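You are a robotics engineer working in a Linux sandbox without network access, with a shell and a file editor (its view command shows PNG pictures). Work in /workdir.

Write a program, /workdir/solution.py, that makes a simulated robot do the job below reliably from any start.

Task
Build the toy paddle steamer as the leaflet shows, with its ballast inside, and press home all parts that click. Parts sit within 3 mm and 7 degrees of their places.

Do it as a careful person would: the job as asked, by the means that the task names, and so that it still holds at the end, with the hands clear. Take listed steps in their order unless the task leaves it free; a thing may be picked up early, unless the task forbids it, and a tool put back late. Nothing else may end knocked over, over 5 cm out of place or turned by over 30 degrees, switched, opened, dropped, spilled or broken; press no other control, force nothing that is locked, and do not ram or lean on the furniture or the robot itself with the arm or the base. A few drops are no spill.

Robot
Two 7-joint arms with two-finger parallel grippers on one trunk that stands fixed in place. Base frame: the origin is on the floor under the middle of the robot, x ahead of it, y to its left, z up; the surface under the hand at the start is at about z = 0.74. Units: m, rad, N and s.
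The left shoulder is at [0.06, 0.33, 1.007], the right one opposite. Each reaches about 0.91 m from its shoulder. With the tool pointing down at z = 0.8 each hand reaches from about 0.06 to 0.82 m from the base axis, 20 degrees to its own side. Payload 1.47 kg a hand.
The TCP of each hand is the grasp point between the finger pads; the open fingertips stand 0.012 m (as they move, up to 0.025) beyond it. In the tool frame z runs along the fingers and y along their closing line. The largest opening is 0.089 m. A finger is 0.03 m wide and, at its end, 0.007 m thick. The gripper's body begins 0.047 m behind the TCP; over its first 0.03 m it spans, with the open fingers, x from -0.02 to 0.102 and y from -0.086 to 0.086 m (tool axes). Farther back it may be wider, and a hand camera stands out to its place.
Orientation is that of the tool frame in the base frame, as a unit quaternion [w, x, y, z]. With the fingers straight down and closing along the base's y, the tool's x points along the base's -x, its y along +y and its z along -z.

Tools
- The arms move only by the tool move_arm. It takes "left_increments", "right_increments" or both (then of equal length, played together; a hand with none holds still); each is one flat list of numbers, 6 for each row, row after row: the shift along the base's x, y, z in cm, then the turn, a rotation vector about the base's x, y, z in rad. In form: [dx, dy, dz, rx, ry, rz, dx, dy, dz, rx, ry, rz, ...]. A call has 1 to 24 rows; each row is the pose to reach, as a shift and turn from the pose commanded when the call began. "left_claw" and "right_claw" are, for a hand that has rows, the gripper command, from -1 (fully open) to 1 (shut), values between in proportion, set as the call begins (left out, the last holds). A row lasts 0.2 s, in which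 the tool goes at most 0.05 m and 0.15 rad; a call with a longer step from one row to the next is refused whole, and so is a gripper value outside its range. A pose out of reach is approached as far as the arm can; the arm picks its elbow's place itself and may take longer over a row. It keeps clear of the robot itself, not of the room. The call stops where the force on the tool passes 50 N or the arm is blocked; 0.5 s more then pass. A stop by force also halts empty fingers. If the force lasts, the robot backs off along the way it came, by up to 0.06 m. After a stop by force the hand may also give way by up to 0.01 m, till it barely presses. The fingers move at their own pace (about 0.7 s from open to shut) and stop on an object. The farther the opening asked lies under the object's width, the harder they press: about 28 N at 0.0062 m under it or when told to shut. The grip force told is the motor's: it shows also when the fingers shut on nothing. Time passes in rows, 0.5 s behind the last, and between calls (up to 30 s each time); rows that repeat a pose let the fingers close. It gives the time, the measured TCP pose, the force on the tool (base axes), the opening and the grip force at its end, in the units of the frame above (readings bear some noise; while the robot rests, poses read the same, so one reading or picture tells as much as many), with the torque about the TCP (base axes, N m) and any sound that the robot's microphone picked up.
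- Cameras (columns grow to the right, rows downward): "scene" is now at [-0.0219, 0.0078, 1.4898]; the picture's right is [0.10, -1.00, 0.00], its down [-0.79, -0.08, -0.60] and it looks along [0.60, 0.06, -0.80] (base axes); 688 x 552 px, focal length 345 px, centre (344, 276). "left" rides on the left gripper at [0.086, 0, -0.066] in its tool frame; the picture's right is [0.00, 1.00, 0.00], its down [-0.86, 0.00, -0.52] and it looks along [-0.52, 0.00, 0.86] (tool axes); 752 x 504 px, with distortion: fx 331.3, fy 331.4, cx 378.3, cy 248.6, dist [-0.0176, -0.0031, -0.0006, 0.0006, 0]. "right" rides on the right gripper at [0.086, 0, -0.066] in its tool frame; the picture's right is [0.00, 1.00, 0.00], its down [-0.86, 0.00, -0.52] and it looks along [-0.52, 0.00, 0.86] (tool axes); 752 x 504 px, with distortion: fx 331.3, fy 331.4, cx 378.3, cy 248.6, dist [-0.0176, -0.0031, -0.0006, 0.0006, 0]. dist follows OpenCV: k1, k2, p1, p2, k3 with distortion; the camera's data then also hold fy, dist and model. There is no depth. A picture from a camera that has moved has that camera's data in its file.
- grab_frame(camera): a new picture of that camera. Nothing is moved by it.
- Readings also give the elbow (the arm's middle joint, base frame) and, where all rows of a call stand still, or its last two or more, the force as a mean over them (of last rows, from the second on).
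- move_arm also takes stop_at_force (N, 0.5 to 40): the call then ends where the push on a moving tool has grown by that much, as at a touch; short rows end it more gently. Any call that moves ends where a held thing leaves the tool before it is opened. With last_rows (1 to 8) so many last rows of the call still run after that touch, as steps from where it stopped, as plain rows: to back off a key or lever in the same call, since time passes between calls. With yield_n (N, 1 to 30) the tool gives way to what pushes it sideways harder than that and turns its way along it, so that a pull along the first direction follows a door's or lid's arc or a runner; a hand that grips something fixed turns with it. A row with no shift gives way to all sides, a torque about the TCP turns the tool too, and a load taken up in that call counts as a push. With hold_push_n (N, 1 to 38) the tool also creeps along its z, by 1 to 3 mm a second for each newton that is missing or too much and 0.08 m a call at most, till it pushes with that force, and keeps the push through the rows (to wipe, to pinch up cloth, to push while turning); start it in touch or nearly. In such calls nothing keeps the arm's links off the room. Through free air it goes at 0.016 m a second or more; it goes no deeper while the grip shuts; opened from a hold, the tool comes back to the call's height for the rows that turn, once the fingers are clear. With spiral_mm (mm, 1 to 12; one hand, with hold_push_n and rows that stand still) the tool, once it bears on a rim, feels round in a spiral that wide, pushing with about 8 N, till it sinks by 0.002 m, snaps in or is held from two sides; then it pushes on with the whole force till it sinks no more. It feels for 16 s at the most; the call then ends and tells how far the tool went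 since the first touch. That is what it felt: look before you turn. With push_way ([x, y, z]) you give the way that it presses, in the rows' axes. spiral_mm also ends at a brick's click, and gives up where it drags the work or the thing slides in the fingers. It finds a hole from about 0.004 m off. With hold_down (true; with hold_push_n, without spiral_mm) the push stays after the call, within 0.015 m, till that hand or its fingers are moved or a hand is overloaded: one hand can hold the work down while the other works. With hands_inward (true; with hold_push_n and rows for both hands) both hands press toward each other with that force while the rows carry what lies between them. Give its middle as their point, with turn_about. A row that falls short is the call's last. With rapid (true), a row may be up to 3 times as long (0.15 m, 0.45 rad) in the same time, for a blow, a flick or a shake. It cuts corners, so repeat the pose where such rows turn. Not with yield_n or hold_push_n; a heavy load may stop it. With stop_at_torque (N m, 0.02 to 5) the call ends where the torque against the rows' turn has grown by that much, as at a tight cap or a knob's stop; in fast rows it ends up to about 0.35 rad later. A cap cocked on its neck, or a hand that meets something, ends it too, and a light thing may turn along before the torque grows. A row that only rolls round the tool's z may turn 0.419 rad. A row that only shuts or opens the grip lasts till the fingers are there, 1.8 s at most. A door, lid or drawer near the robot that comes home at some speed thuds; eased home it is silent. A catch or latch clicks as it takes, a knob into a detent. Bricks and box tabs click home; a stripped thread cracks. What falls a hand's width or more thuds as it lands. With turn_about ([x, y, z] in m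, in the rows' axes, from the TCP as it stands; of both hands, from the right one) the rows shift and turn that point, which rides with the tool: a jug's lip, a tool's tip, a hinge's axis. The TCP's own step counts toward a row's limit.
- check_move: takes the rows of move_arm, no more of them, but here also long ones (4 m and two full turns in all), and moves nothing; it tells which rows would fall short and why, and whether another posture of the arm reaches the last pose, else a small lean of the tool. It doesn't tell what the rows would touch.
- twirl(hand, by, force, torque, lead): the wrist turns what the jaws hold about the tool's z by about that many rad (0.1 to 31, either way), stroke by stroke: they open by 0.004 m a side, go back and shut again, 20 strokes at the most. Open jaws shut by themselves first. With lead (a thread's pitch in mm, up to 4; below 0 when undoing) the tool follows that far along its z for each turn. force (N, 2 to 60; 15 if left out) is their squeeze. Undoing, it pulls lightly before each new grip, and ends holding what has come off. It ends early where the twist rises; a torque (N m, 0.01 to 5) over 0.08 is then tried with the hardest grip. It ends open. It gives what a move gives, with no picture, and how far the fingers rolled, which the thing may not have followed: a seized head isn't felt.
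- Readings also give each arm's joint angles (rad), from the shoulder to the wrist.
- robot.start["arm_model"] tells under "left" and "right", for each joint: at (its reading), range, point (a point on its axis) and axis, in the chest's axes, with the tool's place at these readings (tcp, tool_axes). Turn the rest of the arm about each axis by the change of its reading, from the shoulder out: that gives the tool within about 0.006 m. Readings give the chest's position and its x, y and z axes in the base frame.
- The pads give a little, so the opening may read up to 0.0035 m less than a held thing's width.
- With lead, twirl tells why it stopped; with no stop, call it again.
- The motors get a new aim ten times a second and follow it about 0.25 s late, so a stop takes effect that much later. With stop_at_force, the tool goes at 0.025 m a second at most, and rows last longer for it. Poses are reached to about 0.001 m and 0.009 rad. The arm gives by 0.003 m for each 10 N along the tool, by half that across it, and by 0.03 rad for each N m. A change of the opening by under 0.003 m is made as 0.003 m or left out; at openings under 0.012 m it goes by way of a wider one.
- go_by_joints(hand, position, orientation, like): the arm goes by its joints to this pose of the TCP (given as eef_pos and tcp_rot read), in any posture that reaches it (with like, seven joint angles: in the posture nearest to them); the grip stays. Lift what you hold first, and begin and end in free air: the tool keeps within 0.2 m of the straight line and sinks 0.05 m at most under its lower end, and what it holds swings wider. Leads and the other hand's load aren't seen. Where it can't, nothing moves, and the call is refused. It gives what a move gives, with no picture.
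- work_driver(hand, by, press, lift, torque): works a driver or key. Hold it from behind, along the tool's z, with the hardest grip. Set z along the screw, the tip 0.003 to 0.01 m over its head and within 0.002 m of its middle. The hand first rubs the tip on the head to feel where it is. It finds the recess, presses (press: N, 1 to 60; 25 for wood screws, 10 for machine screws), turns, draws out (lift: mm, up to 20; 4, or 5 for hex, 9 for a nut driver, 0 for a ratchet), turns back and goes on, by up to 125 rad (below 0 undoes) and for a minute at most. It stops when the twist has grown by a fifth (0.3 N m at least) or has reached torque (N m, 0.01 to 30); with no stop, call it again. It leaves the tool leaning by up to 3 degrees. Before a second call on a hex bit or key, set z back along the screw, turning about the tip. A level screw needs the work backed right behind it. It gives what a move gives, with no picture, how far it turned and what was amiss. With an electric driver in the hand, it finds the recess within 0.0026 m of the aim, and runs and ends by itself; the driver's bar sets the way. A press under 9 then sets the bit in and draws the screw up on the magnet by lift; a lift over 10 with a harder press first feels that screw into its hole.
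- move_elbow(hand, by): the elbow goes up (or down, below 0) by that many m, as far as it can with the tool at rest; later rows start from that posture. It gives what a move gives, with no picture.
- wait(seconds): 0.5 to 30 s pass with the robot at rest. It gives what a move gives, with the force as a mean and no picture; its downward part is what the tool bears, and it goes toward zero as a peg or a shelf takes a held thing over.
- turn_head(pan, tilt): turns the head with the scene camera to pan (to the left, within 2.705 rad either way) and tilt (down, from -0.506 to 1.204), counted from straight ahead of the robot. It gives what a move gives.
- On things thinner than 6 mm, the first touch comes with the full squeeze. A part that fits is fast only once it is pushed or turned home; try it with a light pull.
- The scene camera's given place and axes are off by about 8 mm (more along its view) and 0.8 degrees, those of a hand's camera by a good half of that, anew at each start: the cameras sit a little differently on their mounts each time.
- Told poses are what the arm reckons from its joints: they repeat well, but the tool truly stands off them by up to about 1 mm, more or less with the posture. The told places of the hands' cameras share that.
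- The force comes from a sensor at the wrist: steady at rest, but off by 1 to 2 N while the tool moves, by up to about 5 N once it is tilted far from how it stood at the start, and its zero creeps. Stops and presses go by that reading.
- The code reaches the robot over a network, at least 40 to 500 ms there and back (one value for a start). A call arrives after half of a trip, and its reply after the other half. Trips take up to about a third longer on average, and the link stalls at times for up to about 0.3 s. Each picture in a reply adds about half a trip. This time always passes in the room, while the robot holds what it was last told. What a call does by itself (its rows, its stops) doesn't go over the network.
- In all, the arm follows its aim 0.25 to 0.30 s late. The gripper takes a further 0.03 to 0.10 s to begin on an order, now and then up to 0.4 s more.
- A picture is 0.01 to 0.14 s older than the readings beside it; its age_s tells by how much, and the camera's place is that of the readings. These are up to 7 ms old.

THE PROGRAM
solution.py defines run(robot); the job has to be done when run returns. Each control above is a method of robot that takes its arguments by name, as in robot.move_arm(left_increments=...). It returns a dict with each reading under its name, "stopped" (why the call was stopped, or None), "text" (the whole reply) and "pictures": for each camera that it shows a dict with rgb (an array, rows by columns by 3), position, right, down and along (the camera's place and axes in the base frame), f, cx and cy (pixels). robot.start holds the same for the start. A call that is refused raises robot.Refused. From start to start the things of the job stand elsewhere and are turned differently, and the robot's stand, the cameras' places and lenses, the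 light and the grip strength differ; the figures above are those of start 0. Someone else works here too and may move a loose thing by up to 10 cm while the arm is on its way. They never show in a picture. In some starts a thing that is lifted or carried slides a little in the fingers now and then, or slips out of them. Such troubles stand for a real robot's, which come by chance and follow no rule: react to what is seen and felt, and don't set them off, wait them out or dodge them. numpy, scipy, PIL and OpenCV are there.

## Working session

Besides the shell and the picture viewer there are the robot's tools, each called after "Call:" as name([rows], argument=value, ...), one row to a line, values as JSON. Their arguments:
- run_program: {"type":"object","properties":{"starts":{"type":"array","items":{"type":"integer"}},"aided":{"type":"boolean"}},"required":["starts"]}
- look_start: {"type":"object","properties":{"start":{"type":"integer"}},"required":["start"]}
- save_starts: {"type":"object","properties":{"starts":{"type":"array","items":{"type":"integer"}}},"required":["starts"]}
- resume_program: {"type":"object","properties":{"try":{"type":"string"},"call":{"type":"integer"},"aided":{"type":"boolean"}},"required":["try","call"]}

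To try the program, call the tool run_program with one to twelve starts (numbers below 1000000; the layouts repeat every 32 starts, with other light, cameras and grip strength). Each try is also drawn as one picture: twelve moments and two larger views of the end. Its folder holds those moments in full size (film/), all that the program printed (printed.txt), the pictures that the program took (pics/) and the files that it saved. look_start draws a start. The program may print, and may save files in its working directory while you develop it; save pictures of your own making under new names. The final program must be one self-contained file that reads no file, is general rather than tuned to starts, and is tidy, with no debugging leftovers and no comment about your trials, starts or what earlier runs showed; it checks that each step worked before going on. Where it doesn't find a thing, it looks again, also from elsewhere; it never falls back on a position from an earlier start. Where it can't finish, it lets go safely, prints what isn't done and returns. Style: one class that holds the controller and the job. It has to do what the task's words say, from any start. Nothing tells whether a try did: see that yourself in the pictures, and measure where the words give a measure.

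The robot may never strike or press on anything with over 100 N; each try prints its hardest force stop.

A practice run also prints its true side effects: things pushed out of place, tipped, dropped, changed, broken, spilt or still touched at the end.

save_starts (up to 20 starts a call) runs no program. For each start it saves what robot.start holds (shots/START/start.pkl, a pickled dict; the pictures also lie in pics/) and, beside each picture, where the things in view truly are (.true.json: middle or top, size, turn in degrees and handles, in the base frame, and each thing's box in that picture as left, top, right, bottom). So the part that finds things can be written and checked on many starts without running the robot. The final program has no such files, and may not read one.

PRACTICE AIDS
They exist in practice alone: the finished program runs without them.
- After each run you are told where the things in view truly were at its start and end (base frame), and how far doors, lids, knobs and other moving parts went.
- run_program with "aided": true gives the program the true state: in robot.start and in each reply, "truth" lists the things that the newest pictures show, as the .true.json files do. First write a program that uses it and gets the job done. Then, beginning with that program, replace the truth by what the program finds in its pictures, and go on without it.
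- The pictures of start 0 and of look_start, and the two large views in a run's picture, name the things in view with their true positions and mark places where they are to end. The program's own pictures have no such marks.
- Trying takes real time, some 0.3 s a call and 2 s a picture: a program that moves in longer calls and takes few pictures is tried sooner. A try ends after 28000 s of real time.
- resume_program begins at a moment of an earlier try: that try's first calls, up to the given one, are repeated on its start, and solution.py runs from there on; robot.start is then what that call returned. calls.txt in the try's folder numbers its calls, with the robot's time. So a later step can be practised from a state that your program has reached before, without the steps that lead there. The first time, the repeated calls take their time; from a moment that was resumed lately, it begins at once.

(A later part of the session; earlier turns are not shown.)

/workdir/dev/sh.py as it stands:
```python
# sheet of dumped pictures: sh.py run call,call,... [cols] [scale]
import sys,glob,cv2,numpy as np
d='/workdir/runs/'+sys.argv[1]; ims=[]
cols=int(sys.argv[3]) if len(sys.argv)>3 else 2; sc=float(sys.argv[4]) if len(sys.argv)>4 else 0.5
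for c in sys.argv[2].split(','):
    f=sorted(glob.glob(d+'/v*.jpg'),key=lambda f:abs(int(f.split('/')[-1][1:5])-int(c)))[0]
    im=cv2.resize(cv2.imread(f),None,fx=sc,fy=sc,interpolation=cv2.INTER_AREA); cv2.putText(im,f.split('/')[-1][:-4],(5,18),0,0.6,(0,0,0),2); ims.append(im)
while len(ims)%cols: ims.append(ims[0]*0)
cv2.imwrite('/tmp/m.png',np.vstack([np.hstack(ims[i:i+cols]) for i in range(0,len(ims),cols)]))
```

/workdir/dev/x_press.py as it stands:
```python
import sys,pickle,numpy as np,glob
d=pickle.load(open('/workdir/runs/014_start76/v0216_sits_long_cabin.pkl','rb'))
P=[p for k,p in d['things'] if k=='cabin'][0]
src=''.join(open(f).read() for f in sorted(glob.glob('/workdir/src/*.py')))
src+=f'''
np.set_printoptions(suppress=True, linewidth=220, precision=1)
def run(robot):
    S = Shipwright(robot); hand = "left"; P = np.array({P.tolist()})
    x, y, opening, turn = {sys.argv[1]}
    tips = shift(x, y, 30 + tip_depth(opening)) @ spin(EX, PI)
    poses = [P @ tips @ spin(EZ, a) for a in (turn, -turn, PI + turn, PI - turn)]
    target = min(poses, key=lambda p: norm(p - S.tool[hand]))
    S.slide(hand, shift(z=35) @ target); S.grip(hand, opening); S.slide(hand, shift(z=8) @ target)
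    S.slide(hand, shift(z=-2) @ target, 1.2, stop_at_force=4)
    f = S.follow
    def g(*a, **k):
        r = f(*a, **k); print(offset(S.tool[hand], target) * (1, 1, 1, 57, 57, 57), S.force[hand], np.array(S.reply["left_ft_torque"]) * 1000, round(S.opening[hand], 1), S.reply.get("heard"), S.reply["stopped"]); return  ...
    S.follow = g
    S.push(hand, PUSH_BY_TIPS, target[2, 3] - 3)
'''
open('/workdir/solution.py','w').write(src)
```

Call:
resume_program(try="014_start76", call=216, aided=true)

```text
start 76: the program ran to its end; ended at 495 s after 17 calls; force stops 0; side effects: steamer cabin is still touched; picture: runs/022_start76/film.png
truly, at the start (base frame, m): toy hull middle [0.653, 0.06, 0.76], turned -15.0 degrees; ballast block middle [0.613, 0.235, 0.748], turned -119.0 degrees; paddle wheel middle [0.508, 0.193, 0.762], turned -77.0 degrees; funnel band middle [0.544, -0.232, 0.747], turned 141.0 degrees; funnel band middle [0.468, -0.323, 0.747], turned -27.0 degrees; toy mast middle [0.76, -0.377, 0.781], turned -94.0 degrees; life ring middle [0.68, -0.278, 0.744], turned 76.0 degrees; main deck middle [0.804, 0.328, 0.753], turned -42.0 degrees; long cabin middle [0.606, 0.388, 0.755], turned -90.0 degrees; sun deck middle [0.507, 0.386, 0.752], turned -147.0 degrees; wheelhouse middle [0.725, -0.106, 0.753], turned 42.0 degrees; wheelhouse roof middle [0.505, -0.096, 0.747], turned -77.0 degrees; toy funnel middle [0.595, -0.059, 0.75], turned 107.0 degrees; toy barrel middle [0.613, -0.32, 0.749], turned -68.0 degrees; toy funnel middle [0.513, -0.167, 0.75], turned -72.0 degrees; toy barrel middle [0.742, -0.209, 0.749], turned -101.0 degrees
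truly, at the end (base frame, m): toy hull middle [0.657, 0.07, 0.76], turned 45.0 degrees; paddle wheel middle [0.573, -0.01, 0.77], turned -135.0 degrees; funnel band middle [0.544, -0.232, 0.747], turned 141.0 degrees; funnel band middle [0.468, -0.323, 0.747], turned -27.0 degrees; toy mast middle [0.76, -0.377, 0.781], turned -94.0 degrees; life ring middle [0.68, -0.278, 0.744], turned 76.0 degrees; main deck middle [0.674, 0.087, 0.782], turned 45.0 degrees; long cabin middle [0.641, 0.055, 0.795], turned -135.0 degrees; sun deck middle [0.507, 0.386, 0.752], turned -147.0 degrees; wheelhouse middle [0.725, -0.106, 0.753], turned 42.0 degrees; wheelhouse roof middle [0.505, -0.096, 0.747], turned -77.0 degrees; toy funnel middle [0.595, -0.07, 0.75], turned -165.0 degrees; toy barrel middle [0.613, -0.32, 0.749], turned -68.0 degrees; toy funnel middle [0.513, -0.167, 0.75], turned -72.0 degrees; toy barrel middle [0.742, -0.209, 0.749], turned -101.0 degrees; mast lamp middle [0.633, -0.468, 0.749], turned 51.0 degrees
[ 0.6 -0.6  0.1 -0.2 -0.1 -0.1] [-0.8 -0.2  3.8] [120.  10.  10.] 34.0 None None
[ 0.8 -0.9 -0.1 -0.2 -0.2 -0.1] [-1.7  0.1  8.8] [170. 150.  10.] 34.4 None None
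[ 1.  -1.  -0.3 -0.2 -0.2 -0.1] [-4.   1.  13.4] [230. 210.  30.] 34.8 None None
[ 1.2 -0.4  0.  -0.1 -0.4  0. ] [-3.6  1.4 18. ] [310. 210.   0.] 29.6 None None
[ 0.9  0.3 -1.5 -0.1 -0.9  0.1] [-3.6  2.5 20.5] [270. 170.   0.] 36.0 None None
[ 1.5  1.6 -0.5 -0.1 -1.   0.2] [-1.5 -0.3  4.2] [110. -60.  10.] 37.6 None stopped in row 2 (left hand): the held thing left the tool; the commanded pose is now the measured one
[ 2.   0.2  0.3 -0.  -1.   0.1] [-0.1 -0.8  1.3] [50. 50. 20.] 33.6 None stopped in row 1 (left hand): the held thing left the tool; the commanded pose is now the measured one
[ 2.2 -0.1  0.   0.1 -1.1  0.2] [-1.6  0.   5.2] [130.  90.  20.] 34.0 None None
[ 2.3  0.2 -0.2  0.1 -1.2  0.3] [-2.5  0.5  9.5] [180. 130.  60.] 34.4 None None
[ 2.3  0.3 -0.5  0.1 -1.3  0.3] [-3.2  1.6 13.6] [250. 140.  70.] 34.8 None None
[ 2.5  2.  -0.4  0.2 -1.8  0.1] [-2.7  1.  16. ] [210. 140.  70.] 27.6 None None
[  0.9   5.  -14.4   0.3  -1.2   0.3] [-0.5  2.7  5.3] [ 90. -60.  30.] 36.8 None None
[  1.    5.  -13.5   0.1  -1.3   0.5] [-0.7 -0.6  3.1] [ 30. -60.  10.] 36.0 None None
```

```bash
cd /workdir; python dev/x_press.py "0,0,89,PI/2-0.3"
```

```text
(no output)
```

Call:
resume_program(try="014_start76", call=216, aided=true)

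```text
start 76: the program ran to its end; ended at 490 s after 13 calls; force stops 0; side effects: steamer cabin is still touched; picture: runs/023_start76/film.png
truly, at the start (base frame, m): toy hull middle [0.653, 0.06, 0.76], turned -15.0 degrees; ballast block middle [0.613, 0.235, 0.748], turned -119.0 degrees; paddle wheel middle [0.508, 0.193, 0.762], turned -77.0 degrees; funnel band middle [0.544, -0.232, 0.747], turned 141.0 degrees; funnel band middle [0.468, -0.323, 0.747], turned -27.0 degrees; toy mast middle [0.76, -0.377, 0.781], turned -94.0 degrees; life ring middle [0.68, -0.278, 0.744], turned 76.0 degrees; main deck middle [0.804, 0.328, 0.753], turned -42.0 degrees; long cabin middle [0.606, 0.388, 0.755], turned -90.0 degrees; sun deck middle [0.507, 0.386, 0.752], turned -147.0 degrees; wheelhouse middle [0.725, -0.106, 0.753], turned 42.0 degrees; wheelhouse roof middle [0.505, -0.096, 0.747], turned -77.0 degrees; toy funnel middle [0.595, -0.059, 0.75], turned 107.0 degrees; toy barrel middle [0.613, -0.32, 0.749], turned -68.0 degrees; toy funnel middle [0.513, -0.167, 0.75], turned -72.0 degrees; toy barrel middle [0.742, -0.209, 0.749], turned -101.0 degrees
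truly, at the end (base frame, m): toy hull middle [0.651, 0.088, 0.76], turned 45.0 degrees; paddle wheel middle [0.569, 0.007, 0.77], turned -135.0 degrees; funnel band middle [0.544, -0.232, 0.747], turned 141.0 degrees; funnel band middle [0.468, -0.323, 0.747], turned -27.0 degrees; toy mast middle [0.76, -0.377, 0.781], turned -94.0 degrees; life ring middle [0.68, -0.278, 0.744], turned 76.0 degrees; main deck middle [0.668, 0.105, 0.782], turned 45.0 degrees; long cabin middle [0.636, 0.073, 0.794], turned -135.0 degrees; sun deck middle [0.507, 0.386, 0.752], turned -147.0 degrees; wheelhouse middle [0.725, -0.106, 0.753], turned 42.0 degrees; wheelhouse roof middle [0.505, -0.096, 0.747], turned -77.0 degrees; toy funnel middle [0.595, -0.059, 0.75], turned 107.0 degrees; toy barrel middle [0.613, -0.32, 0.749], turned -68.0 degrees; toy funnel middle [0.513, -0.167, 0.75], turned -72.0 degrees; toy barrel middle [0.742, -0.209, 0.749], turned -101.0 degrees; mast lamp middle [0.633, -0.468, 0.749], turned 51.0 degrees
[ 0.9 -0.6 -0.3 -0.  -0.3 -0.1] [-1.8 -0.1 11.4] [230. -10.  20.] 89.2 None None
[ 1.  -0.7 -0.5 -0.2 -0.5 -0. ] [-2.7 -0.1 16.3] [240.  10.  30.] 89.2 None None
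[ 1.  -0.9 -0.6 -0.2 -0.5 -0. ] [-5.1  1.2 21. ] [260.  70.  80.] 89.2 None None
[ 1.  -0.9 -0.7 -0.3 -0.8 -0.1] [-2.6  0.5 23.9] [220. 110.  50.] 89.2 None None
[ 1.1 -1.  -0.8 -0.3 -1.  -0. ] [-3.9  1.3 29.3] [300. 150.  80.] 89.2 None None
[ 0.7 -0.7 -1.7 -0.4 -1.2 -0. ] [-3.9  1.1 31.7] [280. 190. 100.] 89.2 snap None
[ 0.7 -0.9 -1.  -0.5 -1.3 -0. ] [ 0.  -0.7  7.2] [100. 100.  40.] 89.2 None None
```

```bash
cd /workdir; tail -22 runs/014_start108/log.txt | cut -c1-200; ls runs/014_start108 | grep -v "pkl" | tail -22 | tr '\n' ' '; ls runs/014_start108/state*; grep -l "TIPS none" runs/*/log.txt; python dev/sh.py 014_start108 390,392,394,404 2 0.5
```

```text
  boat [-0.2 -0.1 -0.  -0.  -0.   0. ] 0.83
  recognised; adrift False missing {'funnel': 1}
  examine funnel at [878. -54. 750.] found 0.89 at [878. -54. 750.] rest (90, 0) perched False
  things wheelhouse:0.83 roof:0.90 ring:0.81 lamp:0.85 mast:0.72 band:0.86 band:0.84 barrel:0.75 barrel:0.87 funnel:0.89 missing {} hull [618.9 109.9] 46 reach [633.1]
Setback: the funnel cannot be gripped where it lies.
  boat [ 0.4 -0.1 -0.1 -0.   0.   0.2] 0.84
  recognised; adrift False missing {'funnel': 1}
  examine funnel at [878. -54. 750.] found 0.84 at [877. -54. 750.] rest (90, 0) perched False
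  things wheelhouse:0.85 roof:0.90 ring:0.81 lamp:0.85 mast:0.72 band:0.86 band:0.84 barrel:0.75 barrel:0.82 funnel:0.84 missing {} hull [619.2 109.8] 47 reach [633.3]
Setback: the funnel cannot be gripped where it lies.
  boat [-0.2  0.3  0.1  0.   0.  -0.1] 0.83
  recognised; adrift False missing {'funnel': 1}
  examine funnel at [877. -54. 750.] found 0.86 at [878. -54. 750.] rest (90, 0) perched False
  things wheelhouse:0.84 roof:0.90 ring:0.81 lamp:0.85 mast:0.72 band:0.86 band:0.84 barrel:0.75 barrel:0.83 funnel:0.86 missing {} hull [619.  110.1] 47 reach [633.1]
Setback: the funnel cannot be gripped where it lies.
  boat [-0.1 -0.  -0.2 -0.   0.   0. ] 0.81
  recognised; adrift False missing {'funnel': 1}
  examine funnel at [878. -54. 750.] found 0.89 at [878. -54. 750.] rest (90, 0) perched False
  things wheelhouse:0.85 roof:0.90 ring:0.81 lamp:0.85 mast:0.72 band:0.86 band:0.84 barrel:0.75 barrel:0.87 funnel:0.89 missing {} hull [618.9 110.1] 47 reach [633.]
Setback: the funnel cannot be gripped where it lies.
Not done: the fore funnel is not fitted; the aft band is not fitted; the fore band is not fitted; the wheelhouse is not fitted; the roof is not fitted; the life ring is not fitted; the port barrel is 
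end 404 984.0 1257 done 7 fast 4
v0342_recognise.jpg v0346_examine_funnel.jpg v0348_examine_funnel.jpg v0350_examine_funnel.jpg v0355_recognise.jpg v0357_recognise.jpg v0359_recognise.jpg v0363_examine_funnel.jpg v0365_examine_funnel.jpg v0367_examine_funnel.jpg v0372_recognise.jpg v0374_recognise.jpg v0376_recognise.jpg v0380_examine_funnel.jpg v0382_examine_funnel.jpg v0384_examine_funnel.jpg v0389_recognise.jpg v0391_recognise.jpg v0393_recognise.jpg v0397_examine_funnel.jpg v0399_examine_funnel.jpg v0401_examine_funnel.jpg runs/014_start108/state0046.pkl
runs/014_start108/state0090.pkl
runs/014_start108/state0108.pkl
runs/014_start108/state0130.pkl
runs/014_start108/state0180.pkl
runs/014_start108/state0222.pkl
runs/014_start108/state0261.pkl
runs/014_start108/state0291.pkl
runs/014_start108/state0314.pkl
runs/014_start108/state0333.pkl
runs/014_start108/state0350.pkl
runs/014_start108/state0367.pkl
runs/014_start108/state0384.pkl
runs/014_start108/state0401.pkl
runs/009_start0/log.txt
runs/009_start1/log.txt
runs/009_start2/log.txt
runs/009_start3/log.txt
runs/009_start4/log.txt
runs/009_start5/log.txt
runs/011_start9/log.txt
runs/013_start35/log.txt
runs/014_start76/log.txt
```

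View /tmp/m.png

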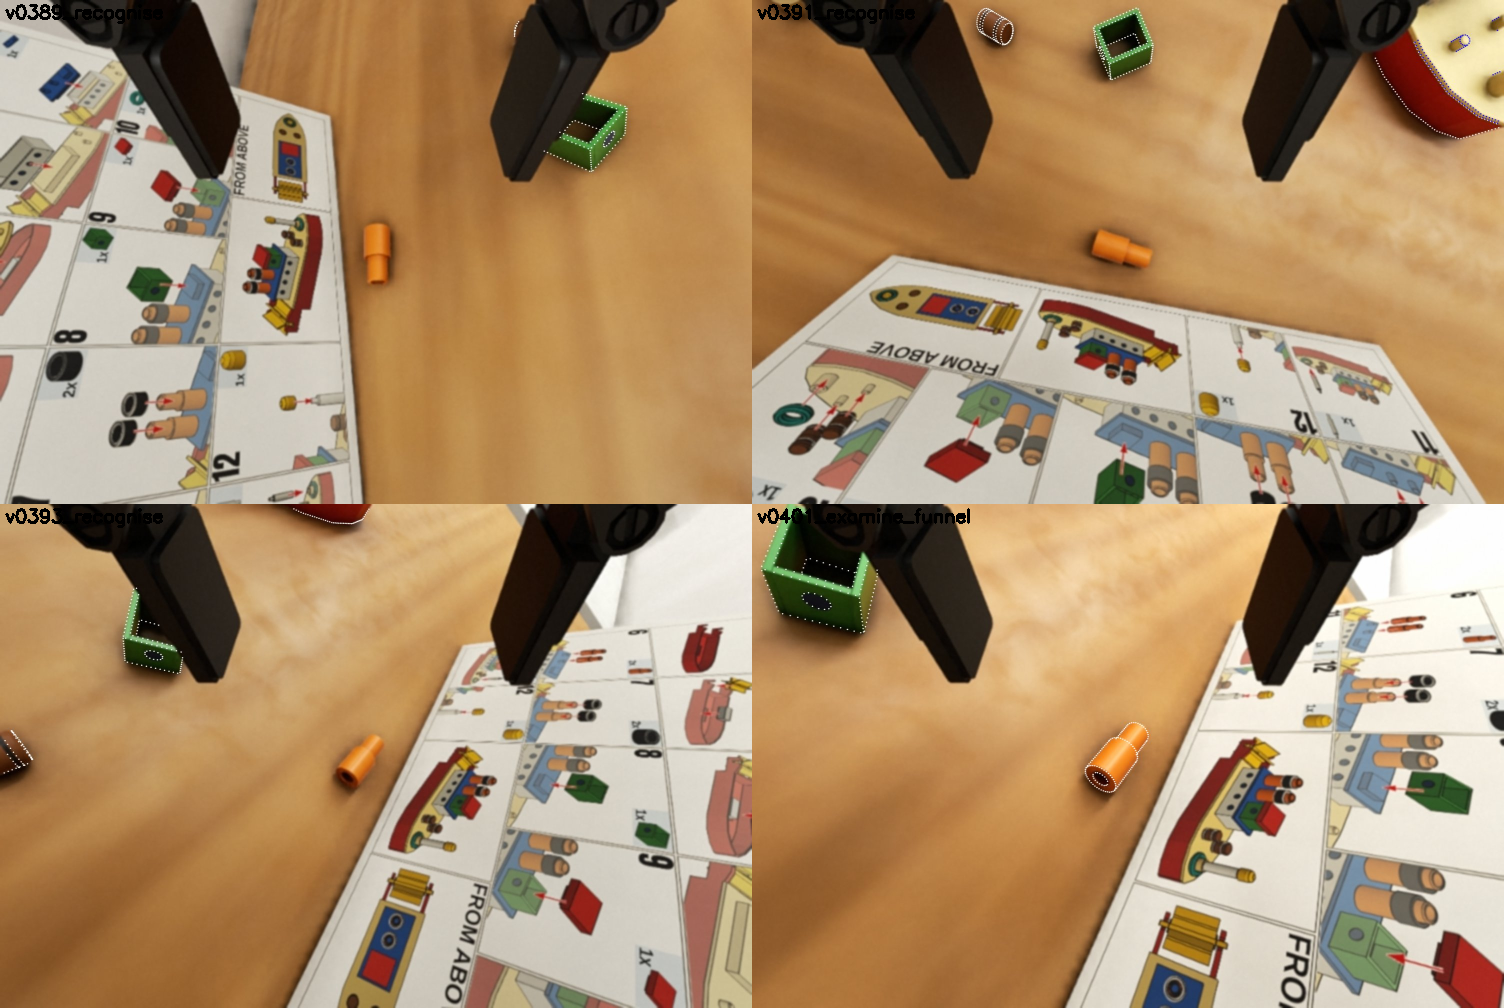

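```bash
cd /workdir; grep -B12 -A8 "TIPS none" runs/013_start35/log.txt | cut -c1-220; echo; sed -n '/\[450\]/,/\[545\]/p' runs/014_start74/log.txt | cut -c1-220;  sed -n '/\[268\]/,/\[418\]/p' runs/014_start74/log.txt | cut -c1-220
```

```text
== [272] wheelhouse -> wheelhouse right cost 1.2 w36 tilt 10/10 at [ 464. -293.] clock 554.9 real 1103
  picked [ 0.4 -0.8 -0.3] score 0.88 open 0.0 [0.2 2.5 0.2 0.6 1.2]
  held [ 0.9 -0.4 -0.1  0.   0.3 -0.1] 0.85 other 0.85 [ 0.8 -0.3  0.   0.1  0.3 -0.1]
  boat [-1.4  5.   0.6  0.2  0.   0.1] 0.51
  [289] F4 stop [ 0.1  0.6  7.7 -0.1  0.2 -0.1] f [-0.2 -0.4  0.6] open 0.0 [ 0.6  1.2 -0.6  1.3 -0.9]
      [290] spiral stopped in row 2 (right hand): it sank and bears again, or is held from two sides 
  [291] F2 stop [-0.6 -0.2  1.  -0.2  0.  -0.6] f [-0.1 -0.5  0.6] open 0.0 [ 0.6  1.2 -0.6  1.3 -0.8]
  push grip none 4/2@0.9 10/6@0.8 13/0@0.8 19/3@0.7 23/6@0.5 25/4@0.5 26/3@0.2 2/1@1.1
== [301] press wheelhouse
  boat [ 0.2  0.   0.3 -0.1  0.1 -0.2] 0.83
  sits wheelhouse 1 [ 0.  -0.2  0.4 -0.2 -0.2 -0.3] 0.87 other 0.86 [ 0.2  0.7  2.2 -0.6 -0.2 -0.3]
      [311] move_arm stopped in row 1 (right hand): the held thing left the tool 
  push TIPS none 4/1@-0.2 9/1@-0.3 13/4@-0.5 17/4@-1.1 3/1@0.3 2/0@0.1
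Setback: the wheelhouse does not click.

== [450] funnel -> aft funnel right cost 5.3 w21.1 tilt 40/50 at [727.   9.] clock 997.7 real 1295
  picked [ 0.2  0.2 -0.1] score 0.91 open -0.7 [-0.1  1.4 -1.   0.4  1.4]
  held [ 0.4  0.5  0.1  0.   0.  -0.1] 0.80 other 0.80 [ 0.   0.5  0.5  0.  -0.1 -0.1]
  boat [ 0.4 -0.2  0.5 -0.   0.2  0. ] 0.88
  [467] F4 stop [ 0.6 -0.1  9.3 -0.   0.1 -0.1] f [0.8 0.5 1.2] open -0.7 [ 0.2  1.1 -1.2  1.  -1.4]
  push grip none 4/2@4.5 7/1@4.0 9/2@3.9 10/1@3.9 11/1@3.9 2/1@4.0
  [475] F2 stop [ 1.9  2.1  4.9  0.6 -0.5 -0.7] f [0.1 2.6 0.7] open -0.7 [ 0.2  1.1 -1.2  1.  -1.4]
  push grip none 5/3@0.5 7/2@0.5 8/4@0.4 10/2@0.4 1/2@0.5
  HELD [ 0.6 -0.9 -0.  -0.1  0.1  0.1] 0.26 other 0.40 [ 1.6 -0.8 -1.1 -0.   0.   0.1]
  boat [0. 0. 0. 0. 0. 0.] 0.1
Setback: the boat is not where it was.
      [487] move_arm stopped in row 19 (right hand): the held thing left the tool 
      [489] move_arm  pop
  HELD [0. 0. 0. 0. 0. 0.] 0.00 other 0.26 [ -4.5   0.    7.5  -0.  -16.8   0. ]
  [496] F3 stop [-0.2  0.1 10.7  0.2  0.4 -0.1] f [0.2 2.6 1.5] open -0.4 [-0.9  1.6 -0.7 -0.   1.8]
  boat [0. 0. 0. 0. 0. 0.] 0.01
  recognised; adrift True missing {'funnel': 1}
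      [525] move_arm  thud, thud, thud
  boat [0. 0. 0. 0. 0. 0.] 0.01
  boat [ 0.1 -0.1 -0.4  0.  -0.1 -0. ] 0.62
  recognised; adrift False missing {'funnel': 1}
  examine funnel at [728.   6. 750.] found 0.82 at [727.   6. 750.] rest (90, 0) perched False
  things wheelhouse:0.87 roof:0.89 ring:0.82 lamp:0.87 band:0.89 band:0.84 barrel:0.80 mast:0.75 barrel:0.75 funnel:0.82 missing {} hull [ 632.9 -390.6] 57 reach [614.3]
== [545] funnel -> aft funnel right cost 4.9 w21.1 tilt 40/50 at [727.   6.] clock 1236.8 real 1628
== [268] cabin -> long cabin right cost 3.2 w47.2 tilt 50/40 at [ 695. -215.] clock 632.5 real 888
  picked [ 0.3 -0.4 -0.1] score 0.95 open -0.4 [ 0.   1.9 -1.9  0.4 -0.9]
  HELD [ 0.5 -0.2 -0.2 -0.   0.2 -0.1] 0.28 other 0.48 [ 1.3 -0.1 16.9  0.  -0.3  0. ]
  boat [ 1.1 -2.  -0.4  0.   0.  -0. ] 0.78
  [286] F4 stop [-0.5  0.4 13.1  0.  -0.1 -0.2] f [0.4 1.  1.2] open -0.4 [ 0.2  1.2 -1.1  1.   1.7]
  push grip none 6/1@8.7 8/2@8.7 10/1@8.7 11/1@8.7 2/0@8.7
  [293] F2 stop [-2.7 -0.6 13.3  0.2 -0.4  0.5] f [-0.2  0.8  1.3] open -0.4 [ 0.2  1.2 -1.1  0.9  1.7]
  push grip none 4/1@8.9 9/3@8.8 10/1@8.9 10/1@8.9 11/0@8.9 1/1@8.9
  HELD [-0.  -0.2  0.  -0.  -0.1 -0. ] 0.40 other 0.52 [ 5.4 -0.2  4.4 -0.  -0.5 -0. ]
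  boat [ 1.3  0.2  0.2 -0.   0.   0.3] 0.78
  [307] F4 stop [-0.3  0.7 13.4  0.2 -0.1  0.1] f [0.1 1.  0.9] open -0.4 [ 0.2  1.2 -1.   0.9  1.7]
  push grip none 4/1@9.0 8/1@9.0 9/1@9.0 11/1@9.0 1/1@9.0
  [314] F2 stop [-2.5  4.7 13.4  0.3 -0.2 -0. ] f [-0.2  0.8  1. ] open -0.4 [ 0.1  1.2 -1.   0.9  1.7]
  push grip none 5/1@9.0 9/2@9.0 9/1@9.0 11/1@9.0 1/1@8.9
  HELD [-0.5  0.3  0.3 -0.2 -0.4 -0.1] 0.59 other 0.95 [ 9.   0.3  8.8 -0.3 -0.2 -0.1]
  boat [ 0.5  0.4  0.1 -0.  -0.   0.1] 0.91
  [327] F4 stop [-0.   0.2  1.7  0.2  0.  -0. ] f [-0.3  0.9  1. ] open -0.4 [ 0.1  1.2 -1.   0.9  1.7]
  push grip none 4/1@1.6 9/4@1.4 12/3@1.2 15/2@1.0 18/1@0.8 22/2@0.7 24/3@0.6 26/2@0.3 2/0@1.5
== [338] press long cabin
  boat [ 1.   0.6  1.8 -0.1 -0.2  0. ] 0.79
  sits long cabin 1 [-0.2  0.2  0.   0.2  0.1  0. ] 0.93 other 0.93 [-0.2  0.3  0.1  0.2  0.1  0. ]
      [352] move_arm  snap
  push TIPS CLICK 10/1@-1.6 15/1@-1.5 20/3@-1.7 24/4@-1.9 28/3@-3.0 6/1@-2.0
      [354] move_arm stopped in row 3 (left hand): the held thing left the tool 
== [355] sun deck -> sun deck left cost 2.2 w54 tilt 0/0 at [517. 449.] clock 804.0 real 1101
  picked [-0.5 -0.   0. ] score 0.76 open 0.0 [-0.   2.2  0.   0.6  1.6]
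  held [ 0.1 -0.4 -0.3  0.  -0.1 -0.1] 0.75 other 0.73 [ 0.1 -0.4 -0.3  0.  -0.  -0.1]
  boat [ 0.3  0.2 -0.8  0.1  0.2  0. ] 0.84
  [370] F4 stop [ 0.3 -0.4  0.9  0.   0.1 -0.1] f [0.4 0.2 0.6] open 0.0 [ 0.4  1.7 -0.3  0.9  0.2]
  push grip none 5/1@0.8 11/3@0.7 15/3@0.6 21/4@0.5 23/4@0.3 24/1@0.2 25/2@0.2 26/0@0.1 0/0@0.5
== [381] press sun deck
  boat [ 0.5 -0.3 -0.1  0.1 -0.1 -0. ] 0.77
  sits sun deck 1 [ 0.1 -0.1  0.6  0.   0.1  0.2] 0.73 other 0.74 [ 1.2 -0.3  1.5  0.3  0.6  0.1]
      [393] move_arm  snap
      [394] move_arm stopped in row 3 (left hand): the held thing left the tool 
  push TIPS CLICK 5/2@-0.1 11/2@-0.2 15/4@-0.3 21/4@-0.5 24/4@-0.7 28/3@-1.0 32/4@-1.7 3/1@-1.2 1/0@-1.2
== [396] funnel -> fore funnel left cost 3.9 w21.1 tilt 20/70 at [ 400. -277.] clock 869.5 real 1178
  picked [-0.1 -0.6  0. ] score 0.80 open -0.4 [ 0.5  1.5 -0.8  0.6  0.9]
  held [-0.4  0.2 -0.2  0.  -0.  -0.1] 0.74 other 0.77 [-0.7  0.2  0.1  0.   0.  -0.1]
  boat [ 0.4 -0.2 -0.6 -0.1  0.2 -0. ] 0.83
  [413] F4 stop [ 0.4  0.   1.5 -0.1  0.   0.4] f [0.3 0.3 1.3] open -0.4 [ 1.3  2.1 -0.1  0.4  1.5]
      [415] move_arm  snap
  push grip CLICK 7/1@1.1 10/2@0.1 1/0@0.2
== [418] funnel -> aft funnel right cost 5.8 w21.1 tilt 40/50 at [ 718. -132.] clock 917.0 real 1227
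```

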